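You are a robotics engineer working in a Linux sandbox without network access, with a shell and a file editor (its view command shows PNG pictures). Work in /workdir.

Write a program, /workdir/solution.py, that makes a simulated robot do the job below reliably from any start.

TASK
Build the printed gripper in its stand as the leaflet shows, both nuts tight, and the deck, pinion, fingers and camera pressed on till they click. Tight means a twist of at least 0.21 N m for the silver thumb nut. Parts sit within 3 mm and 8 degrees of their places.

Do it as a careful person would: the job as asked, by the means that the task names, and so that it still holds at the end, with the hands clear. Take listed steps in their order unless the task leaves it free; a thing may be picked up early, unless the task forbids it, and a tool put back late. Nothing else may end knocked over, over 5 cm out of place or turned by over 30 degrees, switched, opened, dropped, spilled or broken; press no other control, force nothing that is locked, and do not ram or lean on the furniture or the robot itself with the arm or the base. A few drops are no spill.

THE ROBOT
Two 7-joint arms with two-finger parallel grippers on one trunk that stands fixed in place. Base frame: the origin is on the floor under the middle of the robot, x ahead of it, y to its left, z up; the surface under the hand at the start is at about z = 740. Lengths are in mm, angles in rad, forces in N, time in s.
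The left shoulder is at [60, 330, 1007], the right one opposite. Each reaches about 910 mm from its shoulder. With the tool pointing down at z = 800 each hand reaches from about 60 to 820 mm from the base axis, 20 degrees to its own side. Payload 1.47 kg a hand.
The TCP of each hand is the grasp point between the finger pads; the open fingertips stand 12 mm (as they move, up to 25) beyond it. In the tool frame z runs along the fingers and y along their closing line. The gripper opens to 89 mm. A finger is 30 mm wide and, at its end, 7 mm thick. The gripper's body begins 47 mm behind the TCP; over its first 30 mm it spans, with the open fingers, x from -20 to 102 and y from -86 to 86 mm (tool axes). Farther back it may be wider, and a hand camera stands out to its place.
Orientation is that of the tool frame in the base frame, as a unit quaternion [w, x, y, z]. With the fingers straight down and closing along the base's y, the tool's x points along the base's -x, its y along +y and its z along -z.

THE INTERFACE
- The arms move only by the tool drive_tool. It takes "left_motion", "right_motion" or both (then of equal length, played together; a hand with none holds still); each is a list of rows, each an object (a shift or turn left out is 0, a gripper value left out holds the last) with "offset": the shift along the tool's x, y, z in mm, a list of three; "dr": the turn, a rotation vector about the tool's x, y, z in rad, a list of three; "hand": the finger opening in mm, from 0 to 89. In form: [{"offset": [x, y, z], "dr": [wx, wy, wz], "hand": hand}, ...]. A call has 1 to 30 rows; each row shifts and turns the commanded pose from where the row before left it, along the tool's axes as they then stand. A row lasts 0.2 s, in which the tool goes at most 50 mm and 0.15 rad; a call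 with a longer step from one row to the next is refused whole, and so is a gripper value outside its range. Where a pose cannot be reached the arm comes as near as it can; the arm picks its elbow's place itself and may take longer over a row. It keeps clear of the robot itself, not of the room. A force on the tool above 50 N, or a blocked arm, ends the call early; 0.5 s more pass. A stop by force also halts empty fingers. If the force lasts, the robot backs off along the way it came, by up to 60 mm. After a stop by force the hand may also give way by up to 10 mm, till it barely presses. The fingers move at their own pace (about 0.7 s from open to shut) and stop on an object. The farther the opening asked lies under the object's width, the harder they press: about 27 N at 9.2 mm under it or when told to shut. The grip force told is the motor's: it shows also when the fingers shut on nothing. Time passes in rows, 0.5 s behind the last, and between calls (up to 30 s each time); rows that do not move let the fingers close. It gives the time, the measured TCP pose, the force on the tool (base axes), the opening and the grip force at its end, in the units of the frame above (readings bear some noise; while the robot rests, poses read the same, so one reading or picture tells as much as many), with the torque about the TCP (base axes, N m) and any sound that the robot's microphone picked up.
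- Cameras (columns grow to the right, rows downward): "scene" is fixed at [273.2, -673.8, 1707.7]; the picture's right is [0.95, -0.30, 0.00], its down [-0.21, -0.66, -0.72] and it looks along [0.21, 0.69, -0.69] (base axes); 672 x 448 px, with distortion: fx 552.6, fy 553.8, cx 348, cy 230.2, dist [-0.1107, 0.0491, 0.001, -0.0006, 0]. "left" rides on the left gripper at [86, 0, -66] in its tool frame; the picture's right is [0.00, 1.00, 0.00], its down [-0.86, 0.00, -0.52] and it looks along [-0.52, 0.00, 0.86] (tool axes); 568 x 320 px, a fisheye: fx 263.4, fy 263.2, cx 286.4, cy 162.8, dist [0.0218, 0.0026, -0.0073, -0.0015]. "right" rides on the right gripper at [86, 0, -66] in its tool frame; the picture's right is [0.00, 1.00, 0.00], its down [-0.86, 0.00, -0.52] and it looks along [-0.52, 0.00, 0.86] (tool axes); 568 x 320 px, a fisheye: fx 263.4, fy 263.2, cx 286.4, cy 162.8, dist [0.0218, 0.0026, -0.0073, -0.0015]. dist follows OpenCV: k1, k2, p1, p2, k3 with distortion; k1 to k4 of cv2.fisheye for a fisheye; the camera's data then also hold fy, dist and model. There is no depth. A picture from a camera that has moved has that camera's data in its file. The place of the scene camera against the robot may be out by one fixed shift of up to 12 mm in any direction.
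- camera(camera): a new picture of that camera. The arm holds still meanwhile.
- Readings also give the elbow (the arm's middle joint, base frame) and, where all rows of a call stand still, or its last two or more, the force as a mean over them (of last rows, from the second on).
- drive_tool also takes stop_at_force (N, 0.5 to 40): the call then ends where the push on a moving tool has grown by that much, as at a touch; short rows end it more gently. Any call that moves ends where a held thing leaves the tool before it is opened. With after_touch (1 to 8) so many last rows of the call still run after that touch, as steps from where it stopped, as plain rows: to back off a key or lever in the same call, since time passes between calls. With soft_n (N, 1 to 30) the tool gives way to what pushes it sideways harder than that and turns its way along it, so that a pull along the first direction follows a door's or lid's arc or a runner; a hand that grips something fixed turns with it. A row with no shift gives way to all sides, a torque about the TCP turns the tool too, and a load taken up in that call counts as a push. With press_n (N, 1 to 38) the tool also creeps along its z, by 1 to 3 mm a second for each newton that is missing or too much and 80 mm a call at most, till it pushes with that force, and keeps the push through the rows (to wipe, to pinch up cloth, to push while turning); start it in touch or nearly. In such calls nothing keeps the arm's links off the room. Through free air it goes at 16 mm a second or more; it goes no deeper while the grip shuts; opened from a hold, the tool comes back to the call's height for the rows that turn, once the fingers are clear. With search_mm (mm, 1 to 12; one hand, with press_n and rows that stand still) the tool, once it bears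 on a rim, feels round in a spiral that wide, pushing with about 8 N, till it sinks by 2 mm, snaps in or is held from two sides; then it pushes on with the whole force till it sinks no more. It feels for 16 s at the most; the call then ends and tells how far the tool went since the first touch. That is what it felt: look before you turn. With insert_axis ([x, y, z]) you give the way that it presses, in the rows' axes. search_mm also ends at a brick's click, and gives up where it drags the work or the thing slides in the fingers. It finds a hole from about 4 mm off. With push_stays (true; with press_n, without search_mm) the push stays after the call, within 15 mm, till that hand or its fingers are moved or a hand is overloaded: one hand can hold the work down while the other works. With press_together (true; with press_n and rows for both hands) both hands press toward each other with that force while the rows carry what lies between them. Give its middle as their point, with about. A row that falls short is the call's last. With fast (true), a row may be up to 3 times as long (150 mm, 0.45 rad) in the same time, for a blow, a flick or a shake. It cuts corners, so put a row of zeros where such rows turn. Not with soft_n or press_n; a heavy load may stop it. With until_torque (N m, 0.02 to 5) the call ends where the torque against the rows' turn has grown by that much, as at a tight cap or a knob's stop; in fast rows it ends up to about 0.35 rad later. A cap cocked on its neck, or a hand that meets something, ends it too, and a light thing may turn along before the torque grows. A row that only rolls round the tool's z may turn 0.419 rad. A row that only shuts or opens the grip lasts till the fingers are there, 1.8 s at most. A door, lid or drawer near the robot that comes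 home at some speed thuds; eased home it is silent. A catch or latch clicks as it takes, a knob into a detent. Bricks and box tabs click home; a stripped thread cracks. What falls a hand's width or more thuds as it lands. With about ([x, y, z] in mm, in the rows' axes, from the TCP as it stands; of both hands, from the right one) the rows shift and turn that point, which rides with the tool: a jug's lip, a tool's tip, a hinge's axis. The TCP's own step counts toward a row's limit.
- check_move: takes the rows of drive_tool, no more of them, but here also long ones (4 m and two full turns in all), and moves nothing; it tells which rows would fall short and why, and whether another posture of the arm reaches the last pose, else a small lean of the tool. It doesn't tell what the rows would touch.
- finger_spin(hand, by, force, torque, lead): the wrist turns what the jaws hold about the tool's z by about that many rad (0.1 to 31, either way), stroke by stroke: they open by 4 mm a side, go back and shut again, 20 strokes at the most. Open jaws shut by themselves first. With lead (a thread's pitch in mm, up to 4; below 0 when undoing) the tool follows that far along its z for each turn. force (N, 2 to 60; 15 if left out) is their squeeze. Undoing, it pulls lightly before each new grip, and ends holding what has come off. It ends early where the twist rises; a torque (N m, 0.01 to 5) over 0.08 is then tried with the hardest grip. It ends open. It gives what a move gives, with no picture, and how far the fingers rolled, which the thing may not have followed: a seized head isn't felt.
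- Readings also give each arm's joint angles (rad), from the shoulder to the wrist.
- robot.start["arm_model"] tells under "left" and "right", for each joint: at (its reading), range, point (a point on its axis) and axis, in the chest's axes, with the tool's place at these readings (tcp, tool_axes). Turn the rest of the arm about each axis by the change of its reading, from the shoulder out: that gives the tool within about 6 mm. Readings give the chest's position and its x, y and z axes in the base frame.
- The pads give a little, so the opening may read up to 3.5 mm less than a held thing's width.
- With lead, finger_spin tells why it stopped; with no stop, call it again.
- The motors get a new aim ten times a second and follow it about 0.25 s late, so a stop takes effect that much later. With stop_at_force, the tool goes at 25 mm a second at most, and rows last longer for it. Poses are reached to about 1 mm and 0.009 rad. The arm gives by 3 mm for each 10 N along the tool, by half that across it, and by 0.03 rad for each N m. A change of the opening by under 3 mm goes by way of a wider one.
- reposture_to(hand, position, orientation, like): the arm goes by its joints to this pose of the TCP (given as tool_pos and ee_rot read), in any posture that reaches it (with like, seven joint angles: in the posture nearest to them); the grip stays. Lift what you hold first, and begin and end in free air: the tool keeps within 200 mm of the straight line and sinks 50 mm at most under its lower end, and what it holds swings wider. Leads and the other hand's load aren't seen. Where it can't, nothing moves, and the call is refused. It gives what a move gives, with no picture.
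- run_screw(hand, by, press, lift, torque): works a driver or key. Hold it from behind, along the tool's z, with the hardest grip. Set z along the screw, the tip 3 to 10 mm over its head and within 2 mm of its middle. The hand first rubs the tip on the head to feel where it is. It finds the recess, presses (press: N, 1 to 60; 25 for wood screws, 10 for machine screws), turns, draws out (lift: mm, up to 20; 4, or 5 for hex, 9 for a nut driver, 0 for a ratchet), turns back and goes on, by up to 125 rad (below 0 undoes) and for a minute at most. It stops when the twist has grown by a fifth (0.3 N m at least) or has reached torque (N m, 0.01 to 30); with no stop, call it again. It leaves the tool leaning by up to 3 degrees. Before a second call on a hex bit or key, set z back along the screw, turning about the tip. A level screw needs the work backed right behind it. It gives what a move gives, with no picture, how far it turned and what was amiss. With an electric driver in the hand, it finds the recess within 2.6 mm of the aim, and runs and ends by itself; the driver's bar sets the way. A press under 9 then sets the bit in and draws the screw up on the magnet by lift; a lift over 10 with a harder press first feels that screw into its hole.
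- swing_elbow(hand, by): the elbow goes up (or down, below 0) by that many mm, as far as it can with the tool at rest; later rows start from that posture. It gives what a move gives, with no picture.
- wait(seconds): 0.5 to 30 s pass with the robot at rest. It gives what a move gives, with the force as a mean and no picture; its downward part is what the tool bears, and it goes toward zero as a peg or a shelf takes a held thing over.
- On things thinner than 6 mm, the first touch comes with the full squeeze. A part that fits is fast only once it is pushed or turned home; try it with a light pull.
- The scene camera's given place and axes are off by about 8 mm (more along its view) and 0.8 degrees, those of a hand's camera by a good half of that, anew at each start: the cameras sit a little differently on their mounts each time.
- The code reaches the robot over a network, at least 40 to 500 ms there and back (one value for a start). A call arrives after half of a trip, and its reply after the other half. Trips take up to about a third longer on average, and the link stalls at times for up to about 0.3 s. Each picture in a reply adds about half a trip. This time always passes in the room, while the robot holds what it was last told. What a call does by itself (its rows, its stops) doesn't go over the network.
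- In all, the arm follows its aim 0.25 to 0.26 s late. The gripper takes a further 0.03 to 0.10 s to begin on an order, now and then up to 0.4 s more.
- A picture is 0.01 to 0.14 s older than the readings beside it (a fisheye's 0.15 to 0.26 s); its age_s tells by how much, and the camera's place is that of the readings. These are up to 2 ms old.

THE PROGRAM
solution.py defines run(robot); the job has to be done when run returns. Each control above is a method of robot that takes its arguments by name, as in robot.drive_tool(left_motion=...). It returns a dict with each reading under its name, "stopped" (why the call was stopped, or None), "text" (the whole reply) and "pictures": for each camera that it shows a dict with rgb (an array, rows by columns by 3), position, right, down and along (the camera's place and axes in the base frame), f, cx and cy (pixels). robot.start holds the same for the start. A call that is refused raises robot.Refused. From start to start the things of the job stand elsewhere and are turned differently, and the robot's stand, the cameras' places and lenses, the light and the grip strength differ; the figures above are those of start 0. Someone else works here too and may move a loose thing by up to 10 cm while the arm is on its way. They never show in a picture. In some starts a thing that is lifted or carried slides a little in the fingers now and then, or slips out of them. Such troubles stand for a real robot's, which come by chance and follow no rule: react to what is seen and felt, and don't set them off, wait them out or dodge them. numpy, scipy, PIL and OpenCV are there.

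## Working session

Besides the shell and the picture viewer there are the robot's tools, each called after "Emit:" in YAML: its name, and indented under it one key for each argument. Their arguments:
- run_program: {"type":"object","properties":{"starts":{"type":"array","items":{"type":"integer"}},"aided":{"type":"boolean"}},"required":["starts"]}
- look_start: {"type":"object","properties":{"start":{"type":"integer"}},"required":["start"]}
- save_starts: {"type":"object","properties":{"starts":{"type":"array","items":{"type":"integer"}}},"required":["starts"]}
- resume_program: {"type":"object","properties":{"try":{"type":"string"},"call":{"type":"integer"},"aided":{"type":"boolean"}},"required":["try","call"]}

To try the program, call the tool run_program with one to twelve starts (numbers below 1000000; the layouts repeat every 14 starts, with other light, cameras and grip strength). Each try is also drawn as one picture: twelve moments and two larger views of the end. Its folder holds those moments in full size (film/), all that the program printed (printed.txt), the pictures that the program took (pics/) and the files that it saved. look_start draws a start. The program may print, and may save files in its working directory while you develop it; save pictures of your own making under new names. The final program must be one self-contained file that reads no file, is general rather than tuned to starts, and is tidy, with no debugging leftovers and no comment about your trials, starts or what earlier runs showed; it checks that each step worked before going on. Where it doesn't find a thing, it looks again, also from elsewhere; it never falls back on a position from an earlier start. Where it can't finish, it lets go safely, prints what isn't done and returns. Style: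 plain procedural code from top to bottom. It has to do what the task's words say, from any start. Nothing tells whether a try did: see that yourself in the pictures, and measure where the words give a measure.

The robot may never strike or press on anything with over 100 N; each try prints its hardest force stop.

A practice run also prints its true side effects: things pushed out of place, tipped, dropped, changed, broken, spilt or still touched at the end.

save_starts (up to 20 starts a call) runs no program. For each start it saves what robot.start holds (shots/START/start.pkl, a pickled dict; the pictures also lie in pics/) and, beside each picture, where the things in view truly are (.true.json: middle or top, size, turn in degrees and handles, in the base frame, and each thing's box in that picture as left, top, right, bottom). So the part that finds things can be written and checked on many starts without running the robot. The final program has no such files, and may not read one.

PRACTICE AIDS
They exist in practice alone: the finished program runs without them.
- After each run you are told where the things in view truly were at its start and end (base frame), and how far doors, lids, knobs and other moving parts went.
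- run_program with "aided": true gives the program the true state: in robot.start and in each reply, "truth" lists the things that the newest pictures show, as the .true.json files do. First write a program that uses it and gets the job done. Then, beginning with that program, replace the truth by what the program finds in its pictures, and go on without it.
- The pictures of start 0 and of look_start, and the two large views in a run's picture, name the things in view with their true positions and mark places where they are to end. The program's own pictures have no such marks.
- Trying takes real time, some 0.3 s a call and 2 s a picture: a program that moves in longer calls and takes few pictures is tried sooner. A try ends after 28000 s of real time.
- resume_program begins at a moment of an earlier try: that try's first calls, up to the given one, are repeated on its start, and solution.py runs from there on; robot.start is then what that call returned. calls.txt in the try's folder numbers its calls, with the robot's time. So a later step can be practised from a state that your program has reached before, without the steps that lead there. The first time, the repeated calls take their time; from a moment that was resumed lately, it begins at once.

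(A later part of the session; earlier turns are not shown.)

```bash
cd /workdir; cat src/10_head.py src/20_shapes.py src/25_arms.py
```

```text
"""Builds the printed gripper in its stand, step by step as the leaflet shows.

Every part is found by fitting its shape to the edges in the hand cameras' pictures.
The left hand puts the parts in from straight above. A part that it cannot take like
that is first set down in front of the stand, by either hand.

Poses are 4 x 4 matrices. Lengths are in mm, angles in degrees, joint angles in rad.
"""
import functools
import itertools

import cv2
import numpy as np
from scipy import ndimage, optimize
from scipy.spatial.transform import Rotation

HANDS = ("left", "right")
W = {}  # the robot, its last readings and all that is known of the table


class Trouble(Exception):
    """A step did not work."""


# ---------------------------------------------------------------- poses

def shift(x=0.0, y=0.0, z=0.0):
    T = np.eye(4)
    T[:3, 3] = x, y, z
    return T


def turn(x=0.0, y=0.0, z=0.0):
    T = np.eye(4)
    T[:3, :3] = cv2.Rodrigues(np.radians([x, y, z]))[0]
    return T


def nudge(v):
    return shift(*v[:3]) @ turn(*v[3:6])


def inv(T):
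    return np.linalg.inv(T)


def apply(T, points):
    return np.asarray(points, float) @ T[:3, :3].T + T[:3, 3]


def rotvec(T):
    return np.degrees(Rotation.from_matrix(T[:3, :3]).as_rotvec())


def wrap(angle, period=360.0):
    return (angle + period / 2) % period - period / 2


def heading(T):
    return np.degrees(np.arctan2(T[1, 0], T[0, 0]))


def lean(T):
    return np.degrees(np.arccos(np.clip(T[2, 2], -1, 1)))


def apart(A, B):
    return np.hypot(*(A[:2, 3] - B[:2, 3]))


DOWN, HALF_TURN = turn(y=180), turn(z=180)


# ---------------------------------------------------------------- shapes

def rect(x0, x1, y0, y1):
    return np.array([[x0, y0], [x1, y0], [x1, y1], [x0, y1]], float)


def circle(r, x=0.0, n=20):
    a = np.arange(n) * 2 * np.pi / n
    return np.c_[x + r * np.cos(a), r * np.sin(a)]


def rounded(hx, hy, r, n=3):
    corners = []
    for k, (sx, sy) in enumerate([(1, 1), (-1, 1), (-1, -1), (1, -1)]):
        a = (k + np.arange(n + 1) / n) * np.pi / 2
        corners.append(np.c_[sx * (hx - r) + r * np.cos(a), sy * (hy - r) + r * np.sin(a)])
    return np.vstack(corners)


def level(outline, z):
    return np.c_[np.asarray(outline, float), np.full(len(outline), float(z))]


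def prism(outline, z0, z1, top=None):
    return np.stack([level(outline, z0), level(outline if top is None else top, z1)])


def box(x0, x1, y0, y1, z0, z1, taper=0.0):
    return prism(rect(x0, x1, y0, y1), z0, z1, rect(x0 + taper, x1 - taper, y0 + taper, y1 - taper))


def faces(solid):
    """The normals and offsets of a convex solid's faces: sides, bottom, top."""
    low, high = solid
    normals = np.cross(np.roll(low, -1, 0) - low, high - low)
    normals = np.vstack([normals / np.linalg.norm(normals, axis=1, keepdims=True), [0, 0, -1], [0, 0, 1]])
    return normals, np.sum(normals * np.vstack([low, low[:1], high[:1]]), axis=1)


def within(hulls, points, margin=0.0):
    return np.any([np.all(points @ n.T <= d + margin, axis=-1) for n, d in hulls], axis=0)


def shape(solids, marks=(), step=1.5):
    """Convex solids and outlines drawn on them, with points along their edges and over their skin."""
    hulls = [faces(s) for s in solids]
    facing = [(0, np.sign(m[0, 1]), 0) if np.ptp(m[:, 2]) else (0, 0, 1) for m in marks]
    lines = [(a, b, n, n) for m, n in zip(marks, facing) for a, b in zip(m, np.roll(m, -1, 0))]
    skin = []
    for (low, high), (n, _) in zip(solids, hulls):
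        for i in range(len(low)):
            lines += [(low[i - 1], low[i], n[:-2][i - 1], n[-2]), (high[i - 1], high[i], n[:-2][i - 1], n[-1]),
                      (low[i], high[i], n[i], n[:-2][i - 1])]
        lo, hi = low.min(0), np.maximum(low.max(0), high.max(0))
        grid = np.stack(np.meshgrid(*[np.linspace(a + 0.6, b - 0.6, 2 + int((b - a) / (2.5 * step)))
                                      for a, b in zip(lo, hi)]), -1).reshape(-1, 3)
        skin.append(grid[within([faces((low, high))], grid) & ~within([faces((low, high))], grid, -2.5)])
    lines = np.array(lines, float)
    length = np.linalg.norm(lines[:, 1] - lines[:, 0], axis=1)
    counts = np.maximum(1, np.round(length / step)).astype(int)
    start, end, n1, n2 = np.repeat(lines, counts, 0).transpose(1, 0, 2)
    points = start + np.concatenate([(np.arange(k) + 0.5) / k for k in counts])[:, None] * (end - start)
    along = (end - start) / np.repeat(length, counts)[:, None]
    a = (np.arange(24)[:, None] + 0.5) * np.pi / 12
    ring = n1[:, None] * np.cos(a) + np.cross(along, n1)[:, None] * np.sin(a)
    filled = within(hulls, points[:, None] + 0.2 * ring).mean(1)
    drawn = np.all(n1 == n2, axis=1)
    smooth = (np.sum(n1 * n2, axis=1) > 0.85) & ~drawn
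    keep = drawn | (filled < 0.47) | (smooth & (filled < 0.55))
    corners = np.vstack([s.reshape(-1, 3) for s in solids])
    return dict(solids=solids, hulls=hulls, corners=corners, skin=np.vstack(skin), points=points[keep],
                along=along[keep], n1=n1[keep], n2=n2[keep], smooth=smooth[keep], drawn=drawn[keep],
                middle=(corners.min(0) + corners.max(0)) / 2, size=np.ptp(corners, axis=0))


def part_shapes():
    """Each part as it sits in the gripper, its origin under its middle. x is to the right, y to the back."""
    pocket = [[-28.8, -22.8], [18.9, -22.8], [28.8, -12.9], [28.8, 22.8], [-28.8, 22.8]]
    key = [[18.9, -22.8], [28.8, -22.8], [28.8, -12.9]]
    keyed_wall = [[18.4, -22], [18.6, -22], [28, -12.6], [28, 22], [18.4, 22]]
    channel = np.array([[-46.5, -23.3], [28.3, -23.3], [28.3, -9.8], [15.9, -9.8], [15.9, 9.8], [46.5, 9.8]])
    motor = rounded(17.35, 17.35, 3.8, 1)
    slot = rect(13.3, 46.9, 14.1, 23.3)
    tooth = level([[9.1, -1.85], [13.9, -0.35], [13.9, 0.35], [9.1, 1.85]], 0)
    rack_tooth = np.array([[-2.35, -1.8], [-0.55, -6.3], [0.55, -6.3], [2.35, -1.8]])
    return dict(
        stand=shape([box(-49.7, 49.7, -41.7, 41.7, 0, 8), box(49.7, 71.8, -11.7, 11.7, 0, 4.5),
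                     box(-71.8, -49.7, -11.7, 11.7, 0, 4.5), box(-36, 36, -30, -22.8, 8, 16), box(-36, 36, 22.8, 30, 8, 16),
                     box(-36, -28.8, -22.8, 22.8, 8, 16), box(28.8, 36, -22.8, 22.8, 8, 16), prism(key, 8, 16)],
                    [level(pocket, 8), level(rect(-36, 36, -30, 30), 8)], 2.5),
        case=shape([box(-18.4, 18.4, -22, 22, 0, 5), box(-18.4, 18.4, -22, -18.1, 5, 10),
                    box(-18.4, 18.4, 18.1, 22, 5, 10), box(-28, -18.4, -22, 22, 0, 42), prism(keyed_wall, 0, 42),
                    box(20.2, 26.2, -3, 3, 42, 46.3), box(20.2, 26.2, -3, 3, 46.3, 47.4, 1),
                    box(-26.2, -20.2, -7, 7, 42, 46.3), box(-26.2, -20.2, -7, 7, 46.3, 47.4, 1)], step=2),
        motor=shape([prism(motor, 0, 33.7), prism(circle(11), 33.7, 36), prism(circle(2.45, n=12), 36, 59.7)],
                    [level(motor, 9.3), level(motor, 25.8)], 2),
        deck=shape([prism(rounded(84, 27, 6.4), 0, 18.8), box(-11, 11, -48, -27, 0, 15.5),
                    box(-23, 23, 27, 42.5, 0, 15.5), prism(circle(2.9, 74, 12), 18.8, 30),
                    prism(circle(2.9, -74, 12), 18.8, 30)],
                   [level(np.vstack([channel, -channel]), 18.8), level(rect(-6.3, 6.3, -44.4, -31.8), 15.5),
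                    level(rect(-18.3, 18.3, 35.5, 37.5), 15.5)], 2.5),
        pinion=shape([prism(circle(9.6), 0, 9.6), prism(circle(8.1), 9.6, 21)]
                     + [prism(apply(turn(z=30 * k), tooth)[:, :2], 0, 9.6) for k in range(12)],
                     [level(circle(2.75, n=12), 21)]),
        rack=shape([box(-27, 27, -1.8, 6.5, 0, 10.3), box(15.3, 27, -1.7, 6.5, 10.3, 36.3),
                    box(15.3, 27, -1.7, 6.5, 36.3, 38, 1.3)]
                   + [prism(rack_tooth + [-24.6 + 2 * np.pi * k, 0], 0, 10.3) for k in range(8)]),
        cover=shape([prism(rounded(84, 27, 6.6), 0, 5)],
                    [level(m, 5) for m in (slot, -slot, circle(8.65), circle(3.3, 74, 12), circle(3.3, -74, 12))], 2),
        nut=shape([prism(circle(7.5), 0, 12.7), prism(circle(13.6), 12.7, 22.8)], [level(circle(3.5, n=12), 22.8)]),
        finger=shape([box(-13, 13, -17.5, 17.5, 0, 18.8), box(-13, -3.2, -17.5, -1.7, 18.8, 56.5),
                      box(-13, -3.2, -17.5, -1.7, 56.5, 58, 1.5)]),
        tip=shape([box(-8.4, 8.4, -11.35, 11.35, 0, 23.2), box(-8.4, 8.4, -11.35, 11.35, 23.2, 25, 1.5)]),
        board=shape([box(-17.9, 17.9, -0.8, 0.8, 0, 40), box(-11, 11, -6.4, 6.4, 22, 37.8)],
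                    [level(rect(-15.9, 15.9, 1.1, 8.2), y)[:, [0, 2, 1]] for y in (-0.8, 0.8)]),
        mast=shape([box(-6, 6, -6, 6, 0, 50), prism(circle(3.85, n=16), 50, 57.8),
                    prism(circle(3.85, n=16), 57.8, 59, circle(2.8, n=16))]),
        camera=shape([prism(circle(13), 0, 18.3), prism(circle(13), 18.3, 20, circle(12)), prism(circle(6.8), 20, 25.6)]),
        block=shape([box(-52.5, 52.5, -18, 18, 0, 12)], step=2.5),
        rest=shape([box(-60, 60, -30, 30, 0, 4), box(-60, -50, -30, 30, 4, 14), box(50, 60, -30, 30, 4, 14)], step=2.5))


SHAPES = part_shapes()


def fingertip(opening):
    """How far the fingertips stand beyond the TCP."""
    return -25.0 + 50.0 * np.sqrt(1 - ((opening - 22.0) / 100.0) ** 2)


def hand_solids(opening):
    """The fingers and the gripper's body in the tool frame."""
    y, z = opening / 2, fingertip(opening)
    solids = [box(-29, 29, -52, 52, -75, -44), box(-38, 38, -52, 52, -185, -75), box(-57, -30, -25, 25, -119, -79),
              box(72, 109, -14, 14, -98, -61), box(30, 75, -6, 6, -122, -80)]
    for x, y0, y1, z0, z1 in ((16, 0, 6.7, -39, 0), (9, 6.7, 12.5, -39, -9), (15, 0, 15, -70, -39),
                              (8, 15, 30, -72, -48), (8, 30, 50, -85, -57)):
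        solids += [box(-x, x, y + y0, y + y1, z + z0, z + z1), box(-x, x, -y - y1, -y - y0, z + z0, z + z1)]
    return solids


# ---------------------------------------------------------------- the arms

def command(name, **arguments):
    """Calls one of the robot's controls, keeps its readings and notices a part that has left the fingers."""
    try:
        W["read"] = getattr(W["robot"], name)(**arguments)
    except W["robot"].Refused as refusal:
        raise Trouble(f"{name} was refused: {refusal}")
    W["heard"] += str(W["read"].get("heard") or "")
    for thing in filter(None, map(held_by, HANDS)):
        if opening_of(thing["hand"]) < thing["width"] - 5:
            forget(thing)
            W["aim"].clear()
            raise Trouble(f"the {thing['kind']} slipped out of the fingers")
    return W["read"]


def held_by(hand):
    return next((t for t in W["things"] if t["hand"] == hand), None)


def forget(thing):
    W["things"] = [t for t in W["things"] if t is not thing]


def tool_pose(hand):
    """The tool's pose as its camera has it: the arm's own readings are out by a millimetre or two."""
    T = shift(*W["read"][hand + "_tool_pos"] + W["bias"][hand])
    T[:3, :3] = Rotation.from_quat(np.roll(W["read"][hand + "_ee_rot"], -1)).as_matrix()
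    return T


def opening_of(hand):
    return W["read"][hand + "_grip_width"]


def joints_of(hand):
    return np.array(W["read"][hand + "_joint angles"], float)


def shoulder(hand):
    return np.add(W["arms"][hand]["point"][0], W["chest"])


def forward(hand, q):
    """The tool's pose at these joint angles, and a point and the direction of each joint's axis."""
    model, R, t = W["arms"][hand], np.eye(3), W["chest"]
    points, axes = np.array(model["point"], float), np.array(model["axis"], float)
    for i in range(7):
        step = cv2.Rodrigues(axes[i] * (q[i] - model["at"][i]))[0]
        points[i], axes[i], t = R @ points[i] + t, R @ axes[i], R @ (points[i] - step @ points[i]) + t
        R = R @ step
    T = shift(*R @ model["tcp"] + t)
    T[:3, :3] = R @ np.transpose(model["tool_axes"])
    return T, points, axes


def posture(hand, T):
    """Joint angles that reach T with the elbow up and some room to spare, or None."""
    side = -1 if hand == "left" else 1
    out = T[:3, 3] - 250 * T[:3, 2] - shoulder(hand)
    if np.linalg.norm(out) > 735:
        return None
    bearing = np.degrees(np.arctan2(out[1], out[0]))
    upright = T @ DOWN
    twist = np.degrees(np.arctan2(upright[1, 0] - upright[0, 1], upright[0, 0] + upright[1, 1]))
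    q = np.array([side * np.radians(bearing), 0.4, 0, 1.6, 0, 1.1, -side * np.radians(wrap(twist - 180 - bearing))])
    low, high = np.transpose(W["arms"][hand]["range"]) + [[0.1], [-0.1]]
    low[3], low[2], high[2] = 0.6, 0, 0
    for _ in range(40):
        now, points, axes = forward(hand, q)
        error = np.r_[T[:3, 3] - now[:3, 3], 300 * cv2.Rodrigues(T[:3, :3] @ now[:3, :3].T)[0][:, 0]]
        if np.linalg.norm(error) < 1:
            return q
        J = np.r_[np.cross(axes, now[:3, 3] - points).T, 300 * axes.T] * (high > low)
        step = J.T @ np.linalg.solve(J @ J.T + 100 * np.eye(6), error)
        q = np.clip(q + step * min(1, 0.4 / np.abs(step).max()), low, high)
        if not low[6] < q[6] < high[6] and np.linalg.norm(error[:3]) < 20:  # the elbow makes up for the wrist's stop
            low[2], high[2], low[6], high[6] = -0.5, 0.5, q[6], q[6]
    return None


def aim_of(hand):
    """The pose that the arm was last told to hold, from which its next row starts."""
    return shift(*W["bias"][hand]) @ W["aim"][hand] if hand in W["aim"] else tool_pose(hand)


def move(hand, T, step=20.0, rest=0, **options):
    """Moves the tool straight to T, step mm in a row, and rests for some rows. Returns why it was stopped, or None."""
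    start = aim_of(hand)
    way, spin = T[:3, 3] - start[:3, 3], np.radians(rotvec(inv(start) @ T))
    n = int(max(np.linalg.norm(way) / step, np.linalg.norm(spin) / 0.08)) + 1
    rows = [dict(offset=(way / n @ start[:3, :3] @ cv2.Rodrigues(spin * i / n)[0]).tolist(), dr=(spin / n).tolist())
            for i in range(n)] + [dict(offset=[0, 0, 0])] * rest
    for first in range(0, len(rows), 30):
        stopped = command("drive_tool", **{hand + "_motion": rows[first:first + 30]}, **options)["stopped"]
        if stopped:
            share = (tool_pose(hand) - start)[:3, 3] @ way / max(way @ way, 1e-6)
            T = shift(*way * share) @ start @ turn(*np.degrees(spin) * np.clip(share, 0, 1))
            break
    W["aim"][hand] = shift(*-W["bias"][hand]) @ T
    return stopped


def reposture(hand, T, joints):
    """Takes the arm to T by its joints. Returns why it was stopped, or None."""
    aim = shift(*-W["bias"][hand]) @ T
    quaternion = np.roll(Rotation.from_matrix(aim[:3, :3]).as_quat(), 1)
    stopped = command("reposture_to", hand=hand, position=aim[:3, 3].tolist(), orientation=quaternion.tolist(),
                      like=joints.tolist())["stopped"]
    W["aim"][hand] = shift(*-W["bias"][hand]) @ tool_pose(hand) if stopped else aim
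    return stopped


def relax(hand):
    """Lets the arm rest where it is, without pushing."""
    reposture(hand, tool_pose(hand), joints_of(hand))


def set_grip(hand, opening):
    command("drive_tool", **{hand + "_motion": [dict(hand=float(np.clip(opening, 0, 89)))]})


def raised(T, by):
    return shift(z=by) @ T
```

```bash
cd /workdir; cat src/30_vision.py src/35_find.py
```

```text
# ---------------------------------------------------------------- pictures

MOUNT = shift(86.4, 0, -66) @ turn(y=-31.08) @ turn(z=90)  # a hand camera's nominal pose in its tool's frame


def as_view(hand, picture):
    """A hand camera's picture, with the camera's nominal pose and the tool's pose."""
    u, _, vt = np.linalg.svd(np.array([picture[k] for k in ("right", "down", "along")], float).T)
    nominal = shift(*picture["position"])
    nominal[:3, :3] = u @ vt
    rgb = picture["rgb"].astype(np.float32)
    return dict(hand=hand, nominal=nominal, tool=nominal @ inv(MOUNT), opening=opening_of(hand), rgb=rgb,
                tone=np.sqrt(rgb * 255), focal=np.array([picture["f"], picture["fy"]]),
                centre=np.array([picture["cx"], picture["cy"]]), dist=np.array(picture["dist"], float))


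def camera_pose(view):
    return view["nominal"] @ W["camera_error"][view["hand"]]


def pixels(view, points):
    """Where points in the camera's frame show in its fisheye picture."""
    r = np.hypot(points[..., 0], points[..., 1]) + 1e-9
    angle = np.minimum(np.arctan2(r, points[..., 2]), 1.5)
    scale = angle * np.polyval(np.r_[view["dist"][::-1], 1], angle * angle) / r
    return points[..., :2] * scale[..., None] * view["focal"] + view["centre"]


def in_picture(view, uv, border=4):
    h, w = view["rgb"].shape[:2]
    return ((np.abs(uv[..., 0] - w / 2) < w / 2 - border) & (np.abs(uv[..., 1] - h / 2) < h / 2 - border)
            & (np.linalg.norm((uv - view["centre"]) / view["focal"], axis=-1) < 1.0))


def sample(image, uv):
    """The image's values at the given pixels, which may be in an array of any shape."""
    flat = uv.reshape(-1, 2).astype(np.float32)
    padded = np.resize(flat, (len(flat) // 1000 + 1, 1000, 2))
    values = cv2.remap(image, padded, None, cv2.INTER_LINEAR, borderMode=cv2.BORDER_REPLICATE)
    return values.reshape((-1,) + image.shape[2:])[:len(flat)].reshape(uv.shape[:-1] + image.shape[2:])


def hidden(hulls, points, eye, margin=-0.05):
    """Which points have one of the convex hulls between them and the eye."""
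    rays = eye - points
    covered = np.zeros(len(points), bool)
    for normals, offsets in hulls:
        rate = rays @ normals.T
        t = (offsets + margin - points @ normals.T) / np.where(np.abs(rate) < 1e-9, 1e-9, rate)
        covered |= np.maximum(np.where(rate < 0, t, -1).max(1), 1e-3) < np.where(rate >= 0, t, 1).min(1)
    return covered


def behind(view, T, points, others=()):
    """Which points of a thing at T are out of the picture, or behind the fingers or other things."""
    eye, world = camera_pose(view)[:3, 3], apply(T, points)
    covered = ~in_picture(view, pixels(view, apply(inv(camera_pose(view)), world)))
    if "fingers" not in view:
        view["fingers"] = [faces(s) for s in hand_solids(view["opening"])[5:]]
    back = inv(view["tool"])
    covered |= hidden(view["fingers"], apply(back, world), apply(back, eye), 0.8)
    for kind, U in others:
        back, other = inv(U), SHAPES[kind]
        local, local_eye = apply(back, world), apply(back, eye)
        ray = local.mean(0) - local_eye
        miss = np.linalg.norm(np.cross(other["middle"] - local_eye, ray)) / np.linalg.norm(ray)
        if miss < (np.linalg.norm(other["size"]) + np.linalg.norm(np.ptp(local, axis=0))) / 2:
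            covered |= hidden(other["hulls"], local, local_eye, -0.3)
    return covered


def visible_edges(kind, T, view, others=(), every=1):
    """Points on the part's edges that the view shows, and the edges' directions, in the part's frame."""
    s = SHAPES[kind]
    eye = apply(inv(T), camera_pose(view)[:3, 3])
    facing1, facing2 = (np.sum((eye - s["points"]) * s[n], axis=1) > 0 for n in ("n1", "n2"))
    k = np.flatnonzero(np.where(s["smooth"], facing1 != facing2, facing1 | facing2))[::every]
    k = k[~hidden(s["hulls"], s["points"][k], eye)]
    k = k[~behind(view, T, s["points"][k], others)] if len(k) else k
    return s["points"][k], s["along"][k]


def edge_pixels(view, to_camera, points, along):
    """The pixels of edge points and the edges' normals in the picture."""
    uv = pixels(view, apply(to_camera, points))
    tangent = pixels(view, apply(to_camera, points + 0.1 * along)) - uv
    return uv, tangent[:, ::-1] * [1, -1] / (np.linalg.norm(tangent, axis=1, keepdims=True) + 1e-9)


def nearest_edges(view, uv, normals, spread):
    """How far along each normal the likeliest edge of the picture lies, and its contrast."""
    s = np.arange(-2 * spread - 1, 2 * spread + 1.01, 0.5)
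    across = uv[:, None] + s[:, None] * normals[:, None]
    side = normals[:, None, ::-1] * [1, -1]
    profile = sum(sample(view["tone"], across + k * side) for k in (-1, 0, 1)) / 3
    slope = np.linalg.norm(profile[:, 2:] - profile[:, :-2], axis=2)
    peak = (slope[:, 1:-1] >= slope[:, 2:]) & (slope[:, 1:-1] > slope[:, :-2])
    merit = np.sqrt(slope[:, 1:-1]) * peak * np.exp(-0.5 * (s[2:-2] / spread) ** 2)
    i, k = np.arange(len(uv)), merit.argmax(1) + 1
    a, b, c = slope[i, k - 1], slope[i, k], slope[i, k + 1]
    return s[k + 1] + 0.25 * (a - c) / np.minimum(a - 2 * b + c, -1e-6), b * (merit.max(1) > 0)


def fit_edges(sights, frames, sigma, spreads):
    """Finds the parameters, each near 0 within its sigma, that put model edges on the pictures' edges.

    sights lists (view, points, along); frames(parameters) gives each one's pose in its camera.
    Returns the parameters and the share of the points that have an edge under them.
    """
    x, sigma = np.zeros(len(sigma)), np.asarray(sigma, float)
    free = np.flatnonzero(sigma)
    support = [np.zeros(1)]
    for spread in spreads:
        H, g, support = np.diag(sigma[free] ** -2.0), -x[free] / sigma[free] ** 2, [np.zeros(1)]
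        now, varied = frames(x), [frames(x + 0.01 * np.eye(len(x))[j]) for j in free]
        for i, (view, points, along) in enumerate(sights):
            if len(points) == 0:
                continue
            uv, normals = edge_pixels(view, now[i], points, along)
            miss, contrast = nearest_edges(view, uv, normals, spread)
            weight = np.clip((contrast - 2) / 15, 0, 1) / (1 + (2 * miss / spread) ** 2) ** 2
            J = np.array([np.sum((pixels(view, apply(f[i], points)) - uv) * normals, axis=1) / 0.01 for f in varied])
            H, g = H + (J * weight) @ J.T, g + J @ (weight * miss)
            support.append(np.clip((contrast - 2) / 6, 0, 1) * np.exp(-0.5 * (miss / 0.7) ** 2))
        x[free] += np.linalg.solve(H, g)
    return x, np.concatenate(support).mean()


def refine(kind, T, views, sigma=(5, 5, 0, 0, 0, 10), others=(), spreads=(3, 2, 1.5, 1, 1), axes=None):
    """Fits a part's pose near T. sigma holds its freedom along and about the axes (the base's, if none)."""
    pivot = shift(*apply(T, SHAPES[kind]["middle"]))
    if axes is not None:
        pivot[:3, :3] = axes[:3, :3]
    rest = inv(pivot) @ T
    sights = [(v,) + visible_edges(kind, T, v, others) for v in views]
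    cameras = [inv(camera_pose(v)) @ pivot for v in views]
    x, support = fit_edges(sights, lambda x: [c @ nudge(x) @ rest for c in cameras], sigma, spreads)
    return pivot @ nudge(x) @ rest, support


# ---------------------------------------------------------------- finding things

# Tints are log(red / green) and log(blue / green), less those of the table's wood.
TINTS = dict(rack=(0.44, -0.58), pinion=(0.0, -0.9), camera=(0.11, 0.7), finger=(0.83, 0.07), mast=(-1.0, 0.25),
             board=(-0.8, -0.19), deck=(-1.0, 0.66))
GREY = np.array([-0.17, 0.25])
# The range of log brightness of the grey things, less that of the wood.
GREYS = dict(tip=(-9, -0.65), case=(-1.5, 0.0), motor=(-9, 9), nut=(-0.6, 9), cover=(0.05, 9), stand=(-9, 9),
             block=(-9, -0.4))
COUNTS = dict(case=1, motor=1, deck=1, pinion=1, rack=2, cover=1, nut=2, finger=2, tip=2, board=1, mast=1, camera=1,
              block=1)
# The turn about its upright axis after which a part looks the same (0 for a round one).
PERIODS = dict(motor=90, pinion=30, cover=180, nut=0, tip=180, mast=90, camera=0, block=180, stand=180)
REST_HEIGHT, SOCKET_HEIGHT = 14.3, 4.0  # of the cover on its rest and of the mast in its block


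def ramp(x, x0, x1):
    return np.clip((x - x0) / (x1 - x0), 0, 1)


def tints(view):
    """The picture's tints and brightness, relative to the wood's."""
    if "tints" not in view:
        log = np.log(cv2.GaussianBlur(view["rgb"], (0, 0), 0.6) + 6)
        tint, light = log[..., [0, 2]] - log[..., 1:2], log.mean(2)
        if view["hand"] not in W["wood"]:
            grid = np.mgrid[330:800:8, -150:420:8, W["table"]:W["table"] + 1].reshape(3, -1).T
            grid = grid[~behind(view, np.eye(4), grid)]
            W["wood"][view["hand"]] = np.median(sample(tint, pixels(view, apply(inv(camera_pose(view)), grid))), 0)
        tint = tint - W["wood"][view["hand"]]
        wood = np.linalg.norm(tint, axis=2) < 0.07
        view["tints"] = tint, light - np.median(light[wood] if wood.sum() > 500 else light)
    return view["tints"]


def likeness(view, kind):
    """How much each pixel has the colour of that kind of thing, from 0 to 1."""
    if ("like", kind) not in view:
        tint, light = tints(view)
        if kind == "wood":
            like = ramp(tint @ GREY / (GREY @ GREY), 0.5, 0.3) * ramp(np.linalg.norm(tint, axis=2), 0.35, 0.2)
            like *= ramp(light, -1.3, -0.9)
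        else:
            colour = np.array(TINTS.get(kind, GREY))
            share = tint @ colour / (colour @ colour)
            aside = np.abs(tint @ [colour[1], -colour[0]]) / (colour @ colour)
            if kind in TINTS:
                like = ramp(share, 0.3, 0.55) * ramp(aside / np.maximum(share, 0.3), 0.4, 0.2)
            else:
                like = np.maximum(ramp(share, 0.3, 0.55), ramp(light, -0.9, -1.3)) * ramp(share, 2.2, 1.7)
                like *= ramp(aside, 0.9, 0.55) * ramp(light, GREYS[kind][0] - 0.2, GREYS[kind][0])
                like *= ramp(light, GREYS[kind][1] + 0.2, GREYS[kind][1])
        view["like", kind] = like.astype(np.float32)
    return view["like", kind]


def silhouette(kind, T, view):
    mask = np.zeros(view["rgb"].shape[:2], np.uint8)
    to_camera = inv(camera_pose(view)) @ T
    for solid in SHAPES[kind]["solids"]:
        corners = solid.reshape(-1, 3)
        uv = pixels(view, apply(to_camera, np.vstack([corners, (corners + np.roll(corners, 1, 0)) / 2])))
        cv2.fillConvexPoly(mask, cv2.convexHull(np.round(uv * 8).astype(np.int32)), 1, shift=3)
    return mask


def shown(kind, T, view, others=()):
    """The share of a part that is in the picture and not behind something else."""
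    points = SHAPES[kind]["skin"]
    return 1 - behind(view, T, points[::1 + len(points) // 60], others).mean()


def colour_match(kind, T, view, others=()):
    """Whether the part's colour fills its outline at T and ends there."""
    like, points = likeness(view, kind), SHAPES[kind]["skin"]
    points = points[~behind(view, T, points, others)]
    if len(points) < 3:
        return 0.0
    inside = sample(like, pixels(view, apply(inv(camera_pose(view)) @ T, points))).mean()
    mask = silhouette(kind, T, view)
    ring = cv2.dilate(mask, np.ones((9, 9))) > cv2.dilate(mask, np.ones((3, 3)))
    return inside * (1 - 0.8 * like[ring].mean()) if ring.any() else 0.0


def resting_poses(kind, toppled=False):
    """The ways a part lies on the table, its middle over the origin, each with the period of its turn."""
    s = SHAPES[kind]
    if kind == "board" or (toppled and kind in ("block", "cover")):
        tilts = [] if toppled else [(turn(x=90), 360)]
    elif toppled:
        sides = {0: 1, 30: 1, 90: 1, 180: 2}.get(PERIODS.get(kind), 4)
        tilts = [(turn(x=90) @ turn(z=90 * k), 360) for k in range(sides)] + [(turn(x=180), PERIODS.get(kind, 360))]
    else:
        tilts = [(np.eye(4), PERIODS.get(kind, 360))]
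    poses = []
    for tilt, period in tilts:
        T = tilt @ shift(*-s["middle"])
        T[2, 3] -= apply(T, s["corners"])[:, 2].min()
        poses.append((T, period))
    if kind == "cover" and not toppled:
        poses.append((shift(z=REST_HEIGHT) @ poses[0][0], poses[0][1]))
    return poses


def edge_maps(view, kind, corner, size, zoom):
    """A shrunk window of the picture: its edges in 8 directions, and its likeness to the kind's colour."""
    M = np.array([[zoom, 0, -zoom * corner[0]], [0, zoom, -zoom * corner[1]]])
    tone, like = (cv2.warpAffine(cv2.GaussianBlur(image, (0, 0), 0.45 / zoom), M, (size, size),
                                 borderMode=cv2.BORDER_REPLICATE) for image in (view["tone"], likeness(view, kind)))
    gx, gy = (cv2.Sobel(tone, cv2.CV_32F, *d) / 8 for d in ((1, 0), (0, 1)))
    full = np.linalg.norm([gx, gy], axis=(0, 3)) + 1e-6
    maps = []
    for a in np.arange(8) * np.pi / 8:
        part = np.linalg.norm(gx * np.cos(a) + gy * np.sin(a), axis=2) / full
        maps.append(cv2.GaussianBlur(ramp(full, 1.5, 10) * part ** 4, (0, 0), 0.8))
    return np.array(maps), like


def search(kind, place, radius, views, rests, others=(), turns=None):
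    """The best fit of a part lying near the place in one of the resting poses: (score, pose)."""
    s = SHAPES[kind]
    extent = np.linalg.norm(s["size"]) / 2
    base = shift(place[0], place[1], W["table"])
    middle = apply(base @ rests[0][0], s["middle"])
    windows, step = [], 0.0
    for view in views:
        to_camera = inv(camera_pose(view))
        uv = pixels(view, apply(to_camera, middle + np.vstack([np.zeros(3), np.eye(3)])))
        scale = np.linalg.norm(uv[1:] - uv[0], axis=1).max()
        zoom = min(1.0, 26 / (extent * scale))
        size = int(2.6 * zoom * scale * (extent + radius)) + 12
        corner = uv[0] - size / 2 / zoom
        windows.append((view, to_camera, corner, zoom, size, (uv[1:3] - uv[0]) * zoom,
                        *edge_maps(view, kind, corner, size, zoom)))
        step += 1.4 / (zoom * scale) / len(views)
    n = int(np.ceil(radius / step))
    moves = np.mgrid[-n:n + 1, -n:n + 1].reshape(2, -1).T * step
    skin, found = s["skin"][::1 + len(s["skin"]) // 40], []
    for index, (rest, period) in enumerate(rests):
        for angle in (np.arange(0, max(period, 1), 7.5) if turns is None else turns):
            T, score = base @ turn(z=angle) @ rest, np.zeros(len(moves))
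            for view, to_camera, corner, zoom, size, jacobian, maps, like in windows:
                points, along = visible_edges(kind, T, view, others, 2)
                if len(points) < 8:
                    continue
                uv, normals = edge_pixels(view, to_camera @ T, points, along)
                bins = np.round(np.arctan2(normals[:, 1], normals[:, 0]) * 8 / np.pi).astype(int) % 8
                uv = np.vstack([uv, pixels(view, apply(to_camera @ T, skin))])
                at = np.clip((uv - corner) * zoom + (moves @ jacobian)[:, None] + 0.5, 0, size - 1).astype(int)
                u, v, k = at[..., 0], at[..., 1], len(bins)
                score += maps[bins, v[:, :k], u[:, :k]].mean(1) * (0.3 + like[v[:, k:], u[:, k:]].mean(1))
            found.append((score.max(), index, angle, shift(*moves[score.argmax()]) @ T))
    tried, best = [], (0.0, base @ rests[0][0])
    coarse = 2 / min(w[3] for w in windows)
    for _, index, angle, T in sorted(found, key=lambda f: -f[0]):
        if len(tried) < 3 + len(rests) // 2 and all(
                i != index or abs(wrap(a - angle, max(rests[index][1], 1))) > 20 for i, a in tried):
            tried.append((index, angle))
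            T, _ = refine(kind, T, views, others=others, spreads=(coarse, max(coarse / 2, 1.5)))
            best = max(best, judge(kind, T, views, others), key=lambda b: b[0])
    if kind in ("case", "deck"):  # these look nearly the same the other way round
        best = max((judge(kind, best[1] @ turn(z=a), views, others) for a in (0, 180)), key=lambda b: b[0])
    return best


def judge(kind, T, views, others=()):
    """Refines the pose of a part on the table and scores it by edges and colour: (score, pose)."""
    T, support = refine(kind, T, views, others=others, spreads=(2, 1.5, 1, 1))
    return support * np.sqrt(np.mean([colour_match(kind, T, v, others) for v in views])), T


def table_grid(z=0.0):
    return np.mgrid[240:1000:4, -400:680:4, 0:1][..., 0].transpose(1, 2, 0) + [0, 0, W["table"] + z]


def colour_map(kind, views, z):
    """The likeness to a kind's colour over the table at the height z, and how many of the views show each cell."""
    grid, total, seen = table_grid(z), 0.0, 0.0
    for view in views:
        if "grid" not in view:
            cells = table_grid(10)[::2, ::2]
            clear = ~behind(view, np.eye(4), cells.reshape(-1, 3)).reshape(cells.shape[:2])
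            view["grid"] = ndimage.binary_erosion(clear, border_value=1).repeat(2, 0).repeat(2, 1)
        local = apply(inv(camera_pose(view)), grid)
        weight = view["grid"] * (400 / np.linalg.norm(local, axis=2)) ** 2
        total, seen = total + weight * sample(likeness(view, kind), pixels(view, local)), seen + weight
    return total / np.maximum(seen, 1e-6), seen


def best_views(kind, T, views, count=2):
    """The views that show a part at T nearest and most fully."""
    merit = [shown(kind, T, v) ** 3 / np.linalg.norm(camera_pose(v)[:3, 3] - T[:3, 3]) for v in views]
    return [views[i] for i in np.argsort(merit)[::-1][:count] if merit[i] > 0.4 * max(merit)]


def candidates(kind, views, allowed, count, others=(), toppled=False):
    """Fits of a kind of part at the likeliest blobs of its colour in the allowed cells: [(score, pose)]."""
    rests = resting_poses(kind, toppled)
    if not rests:
        return []
    size = np.abs(rests[-1][0][:3, :3]) @ SHAPES[kind]["size"]
    like, _ = colour_map(kind, views, apply(rests[-1][0], SHAPES[kind]["middle"])[2] * (1.3 if kind == "nut" else 0.8))
    width = np.sqrt(size[0] * size[1]) / 4
    blobs = ndimage.gaussian_filter(like, 0.35 * width) - 0.8 * ndimage.gaussian_filter(like, 0.9 * width)
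    peaks = np.argwhere((blobs == ndimage.maximum_filter(blobs, int(width) | 1)) & (blobs > 0.03) & allowed)
    found = []
    for i, j in sorted(peaks, key=lambda p: -blobs[tuple(p)])[:count]:
        place = table_grid()[i, j]
        near = best_views(kind, shift(*place) @ rests[-1][0], views)
        if near:
            found.append(search(kind, place, 6 + 0.2 * size[:2].max(), near, rests, others))
    return found
```

```bash
cd /workdir; cat src/40_travel.py src/45_survey.py
```

```text
# ---------------------------------------------------------------- keeping clear of things

FLOOR_CORNER, FLOOR_CELLS = np.array([100.0, -550.0]), (950, 1250)
BALL = np.vstack([level(circle(1, n=12), 0), level(circle(0.7, n=6), -0.7), [[0, 0, -1]]])
PARKED = dict(left=shift(330, 290, 1000) @ turn(z=180) @ DOWN, right=shift(260, -370, 930) @ turn(z=180) @ DOWN)


@functools.cache
def grown_room(margin):
    return cv2.dilate(W["room"], np.ones((2 * margin + 1,) * 2))


def terrain(margin, without=None, more=()):
    """The heights of all things and of the room in cells of 1 mm, grown sideways by the margin."""
    things = [(kind, T, margin) for kind, T in known(without)] + list(more)
    solids = [(apply(T, s.reshape(-1, 3)), m) for kind, T, m in things for s in SHAPES[kind]["solids"]]
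    ground = np.zeros(FLOOR_CELLS, np.float32)
    for corners, grow in sorted(solids, key=lambda s: s[0][:, 2].max()):
        outline = (corners[:, None, :2] + circle(grow - 0.3, n=8) - FLOOR_CORNER).reshape(-1, 2)[:, ::-1]
        cv2.fillConvexPoly(ground, cv2.convexHull(np.round(outline * 8).astype(np.int32)), corners[:, 2].max(), shift=3)
    return np.maximum(ground, grown_room(margin), out=ground)


def skyline(without=None, more=()):
    """What a hand travels over: the terrain, but no lower than a loose part that someone may have moved."""
    return np.maximum(terrain(10, without, more), W["table"] + 52)


def headroom(points, ground):
    i, j = np.clip(points[:, :2] - FLOOR_CORNER + 0.5, 0, np.subtract(FLOOR_CELLS, 1)).astype(int).T
    return np.min(points[:, 2] - ground[i, j])


@functools.cache
def hand_skin(opening):
    """Points over the hand's surface, in the tool frame."""
    points = []
    for solid in hand_solids(opening):
        low, high = solid.min((0, 1)), solid.max((0, 1))
        counts = 2 + ((high - low) / (5 if high[2] > -20 else 9)).astype(int)
        grid = np.stack(np.meshgrid(*map(np.linspace, low, high, counts)), -1).reshape(-1, 3)
        points.append(grid[np.any((grid == low) | (grid == high), axis=1)])
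    return np.vstack(points)


def arm_skin(hand, q):
    p = forward(hand, q)[1]
    return np.vstack([c + r * BALL for c, r in ((p[3], 100), ((p[3] + p[5]) / 2, 85), (p[5], 80), (p[6], 55))])


def loaded_skin(hand):
    """Points over the hand and over what it holds."""
    load = held_by(hand)
    points = hand_skin(round(opening_of(hand)))
    return points if load is None else np.vstack([points, apply(load["in_hand"], SHAPES[load["kind"]]["skin"])])


def reachable(hand, T, ground):
    q = posture(hand, T)
    return q is not None and headroom(arm_skin(hand, q), ground) > 0


def way_is_clear(hand, postures, ground):
    points = loaded_skin(hand)[::3]
    return all(headroom(np.vstack([apply(forward(hand, q)[0], points), arm_skin(hand, q)]), ground) > 8
               for a, b in zip(postures, postures[1:])
               for q in np.linspace(a, b, int(np.abs(b - a).max() / 0.04) + 3)[1:-1])


def lifted(hand, T, height, inward):
    """T at that height over the table or more, and drawn toward the table's middle till the arm reaches it."""
    middle = np.array([430.0, 0.3 * shoulder(hand)[1], max(T[2, 3], W["table"] + height)])
    for share in np.linspace(inward, 1, 11):
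        U = shift(*(middle - T[:3, 3]) * [share, share, 1]) @ T
        if posture(hand, U) is not None:
            return U
    return T


def travel(hand, T):
    """Takes the hand to T by its joints, over and around what stands in the way."""
    other = HANDS[hand == "left"]
    if W["at_work"] == other:
        W["at_work"] = None
        travel(other, PARKED[other])
    start, ground = tool_pose(hand), skyline()
    routes = [[T]]
    for inward, height in itertools.product((0, 0.3, 1), (130, 160, 200, 260)):
        a, b = lifted(hand, start, height, inward), lifted(hand, T, height, inward)
        routes += [[b, T], [a, T], [a, b, T]]
    for route in routes:
        postures = [posture(hand, U) for U in route]
        if all(q is not None for q in postures) and way_is_clear(hand, [joints_of(hand)] + postures, ground):
            break
    else:
        raise Trouble(f"the {hand} hand has no clear way")
    W["at_work"] = W["at_work"] if T is PARKED[hand] else hand
    for U, q in zip(route, postures):
        stopped = reposture(hand, U, q)
        if stopped:
            raise Trouble(f"the {hand} arm was stopped on its way: {stopped}")


def look(hand):
    """A picture from the hand's camera, once the arm has come to rest."""
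    command("wait", seconds=0.5)
    view = as_view(hand, W["robot"].camera(camera=hand)["pictures"][hand])
    W["bias"][hand] = view["tool"][:3, 3] - W["read"][hand + "_tool_pos"]
    return view


def look_at(hand, aim, distance, stances):
    """A picture of a point from the first (yaw, pitch) of the tool that is within reach, or None."""
    ground = skyline()
    for yaw, pitch in stances:
        T = turn(z=yaw) @ turn(y=pitch) @ DOWN
        T = shift(*aim - apply(T @ MOUNT, [0, 0, distance])) @ T
        if headroom(apply(T, loaded_skin(hand)), ground) > 15 and reachable(hand, T, ground):
            travel(hand, T)
            return look(hand)
    return None

# ---------------------------------------------------------------- the table

def stand_in(view, stand):
    """Where the corners of the stand show in a picture, and how sure that is."""
    fits = []
    for z in (-5, 0, 5):
        T = search("stand", stand[:2, 3], 14, [view], [(shift(z=z), 360)], turns=[heading(stand)])[1]
        fits.append(refine("stand", T, [view], (3, 3, 3, 0.2, 0.2, 1), spreads=(2, 2, 1.5, 1, 1, 1)))
    T, support = max(fits, key=lambda f: f[1])
    return pixels(view, apply(inv(camera_pose(view)) @ T, SHAPES["stand"]["corners"])), support


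def calibrate(stand, views):
    """Finds how the cameras truly sit on the hands from pictures of the stand. Returns the stand's pose."""
    def frames(x):
        errors = {hand: W["camera_error"][hand] @ nudge(x[6 * i + 6:]) for i, hand in enumerate(HANDS)}
        return [inv(v["nominal"] @ errors[v["hand"]]) @ stand @ nudge(x) for v in views]

    def misses(x):
        off = [(pixels(v, apply(T, SHAPES["stand"]["corners"])) - uv) * sure ** 3
               for v, T, (uv, sure) in zip(views, frames(x), seen)]
        return np.r_[np.ravel(off) / 3, x / sigma]

    seen = [stand_in(view, stand) for view in views]
    sigma = np.array([8, 8, 0.5, 0.02, 0.02, 2] + [4, 4, 4, 0.4, 0.4, 0.4] * 2)
    x = optimize.least_squares(misses, np.zeros(18), loss="soft_l1", f_scale=0.3).x
    for spreads in ((1.5, 1.5, 1), (1, 1, 1), None):
        stand = stand @ nudge(x)
        for i, hand in enumerate(HANDS):
            W["camera_error"][hand] = W["camera_error"][hand] @ nudge(x[6 * i + 6:])
        if spreads:
            sights = [(v,) + visible_edges("stand", stand, v) for v in views]
            x, support = fit_edges(sights, frames, sigma / 4, spreads)
    return stand, support


def footprints(things, margin):
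    """The cells of the table's grid that these things cover."""
    covered = np.zeros(table_grid().shape[:2], np.uint8)
    for kind, T in things:
        for solid in SHAPES[kind]["solids"]:
            outline = (apply(T, solid.reshape(-1, 3)) - table_grid()[0, 0])[:, 1::-1] * 2
            cv2.fillConvexPoly(covered, cv2.convexHull(outline.astype(np.int32)), 1, shift=3)
    return ndimage.distance_transform_edt(covered == 0) * 4 <= margin


def known(without=None):
    return [(t["kind"], t["pose"]) for t in W["things"] if t is not without and not t["hand"]]


def add_thing(kind, pose, fixed=False):
    W["things"].append(dict(kind=kind, pose=pose, fixed=fixed, hand=None))
    return W["things"][-1]


def find_bounds(views):
    """Where the table's wood ends: at the wall to the left and at the leaflet behind the stand."""
    wood, _ = colour_map("wood", views, 0)
    x, y = table_grid()[:, 0, 0], table_grid()[0, :, 1]
    along_wall = np.percentile(wood[(x > 450) & (x < 850)], 50, axis=0)
    along_leaflet = np.percentile(wood[:, np.abs(y - W["stand"][1, 3]) < 150], 85, axis=1)
    W["wall"] = y[(y > W["stand"][1, 3] + 200) & ((along_wall < 0.5) | (y == y[-1]))][0] - 2
    W["leaflet"] = x[(x > W["stand"][0, 3] + 150) & ((along_leaflet < 0.5) | (x == x[-1]))][0] - 2


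def map_room(views):
    """The heights of the table, the wall, the leaflet and whatever else is not a known thing."""
    wood, _ = colour_map("wood", views, 0)
    clutter = ndimage.binary_opening((wood < 0.7) & ~footprints(known(), 16), np.ones((9, 9)))
    x, y = table_grid()[..., 0], table_grid()[..., 1]
    clutter &= (y < W["wall"]) & (x > 280)
    runs, _ = ndimage.label(wood[np.searchsorted(x[:, 0], W["leaflet"] + 8)] < 0.5)
    span = ndimage.binary_dilation(runs == runs[np.searchsorted(y[0], W["stand"][1, 3])], iterations=5)
    beyond = x - W["leaflet"] - np.where(span, 0, 90)
    heights = np.maximum(80 * (clutter & ~(span & (beyond > -30))), (beyond > -3) * (10 + 2.7 * beyond))
    heights = np.where(y < W["wall"], heights, 2000)
    i, j = [np.clip((np.arange(n) + a - b + 2) // 4, 0, m - 1).astype(int)
            for n, a, b, m in zip(FLOOR_CELLS, FLOOR_CORNER, table_grid()[0, 0], wood.shape)]
    W["room"] = (W["table"] + heights[np.ix_(i, j)]).astype(np.float32)
    grown_room.cache_clear()


def missing(kind):
    return COUNTS[kind] - sum(t["kind"] == kind for t in W["things"])


def in_socket(kind, T):
    """The pose T, raised if it is that of the mast standing in its block."""
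    held = kind == "mast" and lean(T) < 10 and any(k == "block" and apart(T, U) < 45 for k, U in known())
    return raised(T, W["table"] + SOCKET_HEIGHT - T[2, 3]) if held else T


def find_things(views):
    """Finds the loose things anew: the surest first, and toppled ones last."""
    W["things"] = [t for t in W["things"] if t["fixed"] or t["hand"]]
    x, y = table_grid()[..., 0], table_grid()[..., 1]
    on_table = (y < W["wall"] - 5) & (x > 260) & (x < W["leaflet"] + np.where(np.abs(y - W["stand"][1, 3]) > 220, 25, -10))
    for least, extra, toppled in ((0.45, 1, False), (0.4, 5, False), (0.35, 3, True), (0.25, 3, False), (0.2, 3, True)):
        allowed, others = on_table & ~footprints([k for k in known() if k[0] not in ("block", "rest")], 5), known()
        pool = [(score, kind, T) for kind in COUNTS if missing(kind) > 0
                for score, T in candidates(kind, views, allowed, missing(kind) + extra, others, toppled)]
        for score, kind, T in sorted(pool, key=lambda p: -p[0]):
            middle = apply(T, SHAPES[kind]["middle"])
            taken = any(within(SHAPES[k]["hulls"], apply(inv(U), [[*middle[:2], U[2, 3] + 3], middle]), 4).any()
                        for k, U in known() if {k, kind} not in ({"mast", "block"}, {"cover", "rest"}))
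            if score > least and missing(kind) > 0 and not taken:
                add_thing(kind, T)["score"] = score
    for thing in W["things"]:
        if not thing["fixed"] and not thing["hand"]:
            thing["pose"] = in_socket(thing["kind"], thing["pose"])


def survey_views(offset=0):
    """Pictures of the whole table from above."""
    lines = [("right", -130, (420, 590, 760)), ("left", 90, (420, 590, 760)), ("left", 300, (760, 590, 420))]
    views = [look_at(hand, np.array([x - offset, y - offset, W["table"]]), 290, [(180, 22), (180, 32)])
             for hand, y, xs in lines for x in xs]
    return [view for view in views if view is not None]
```

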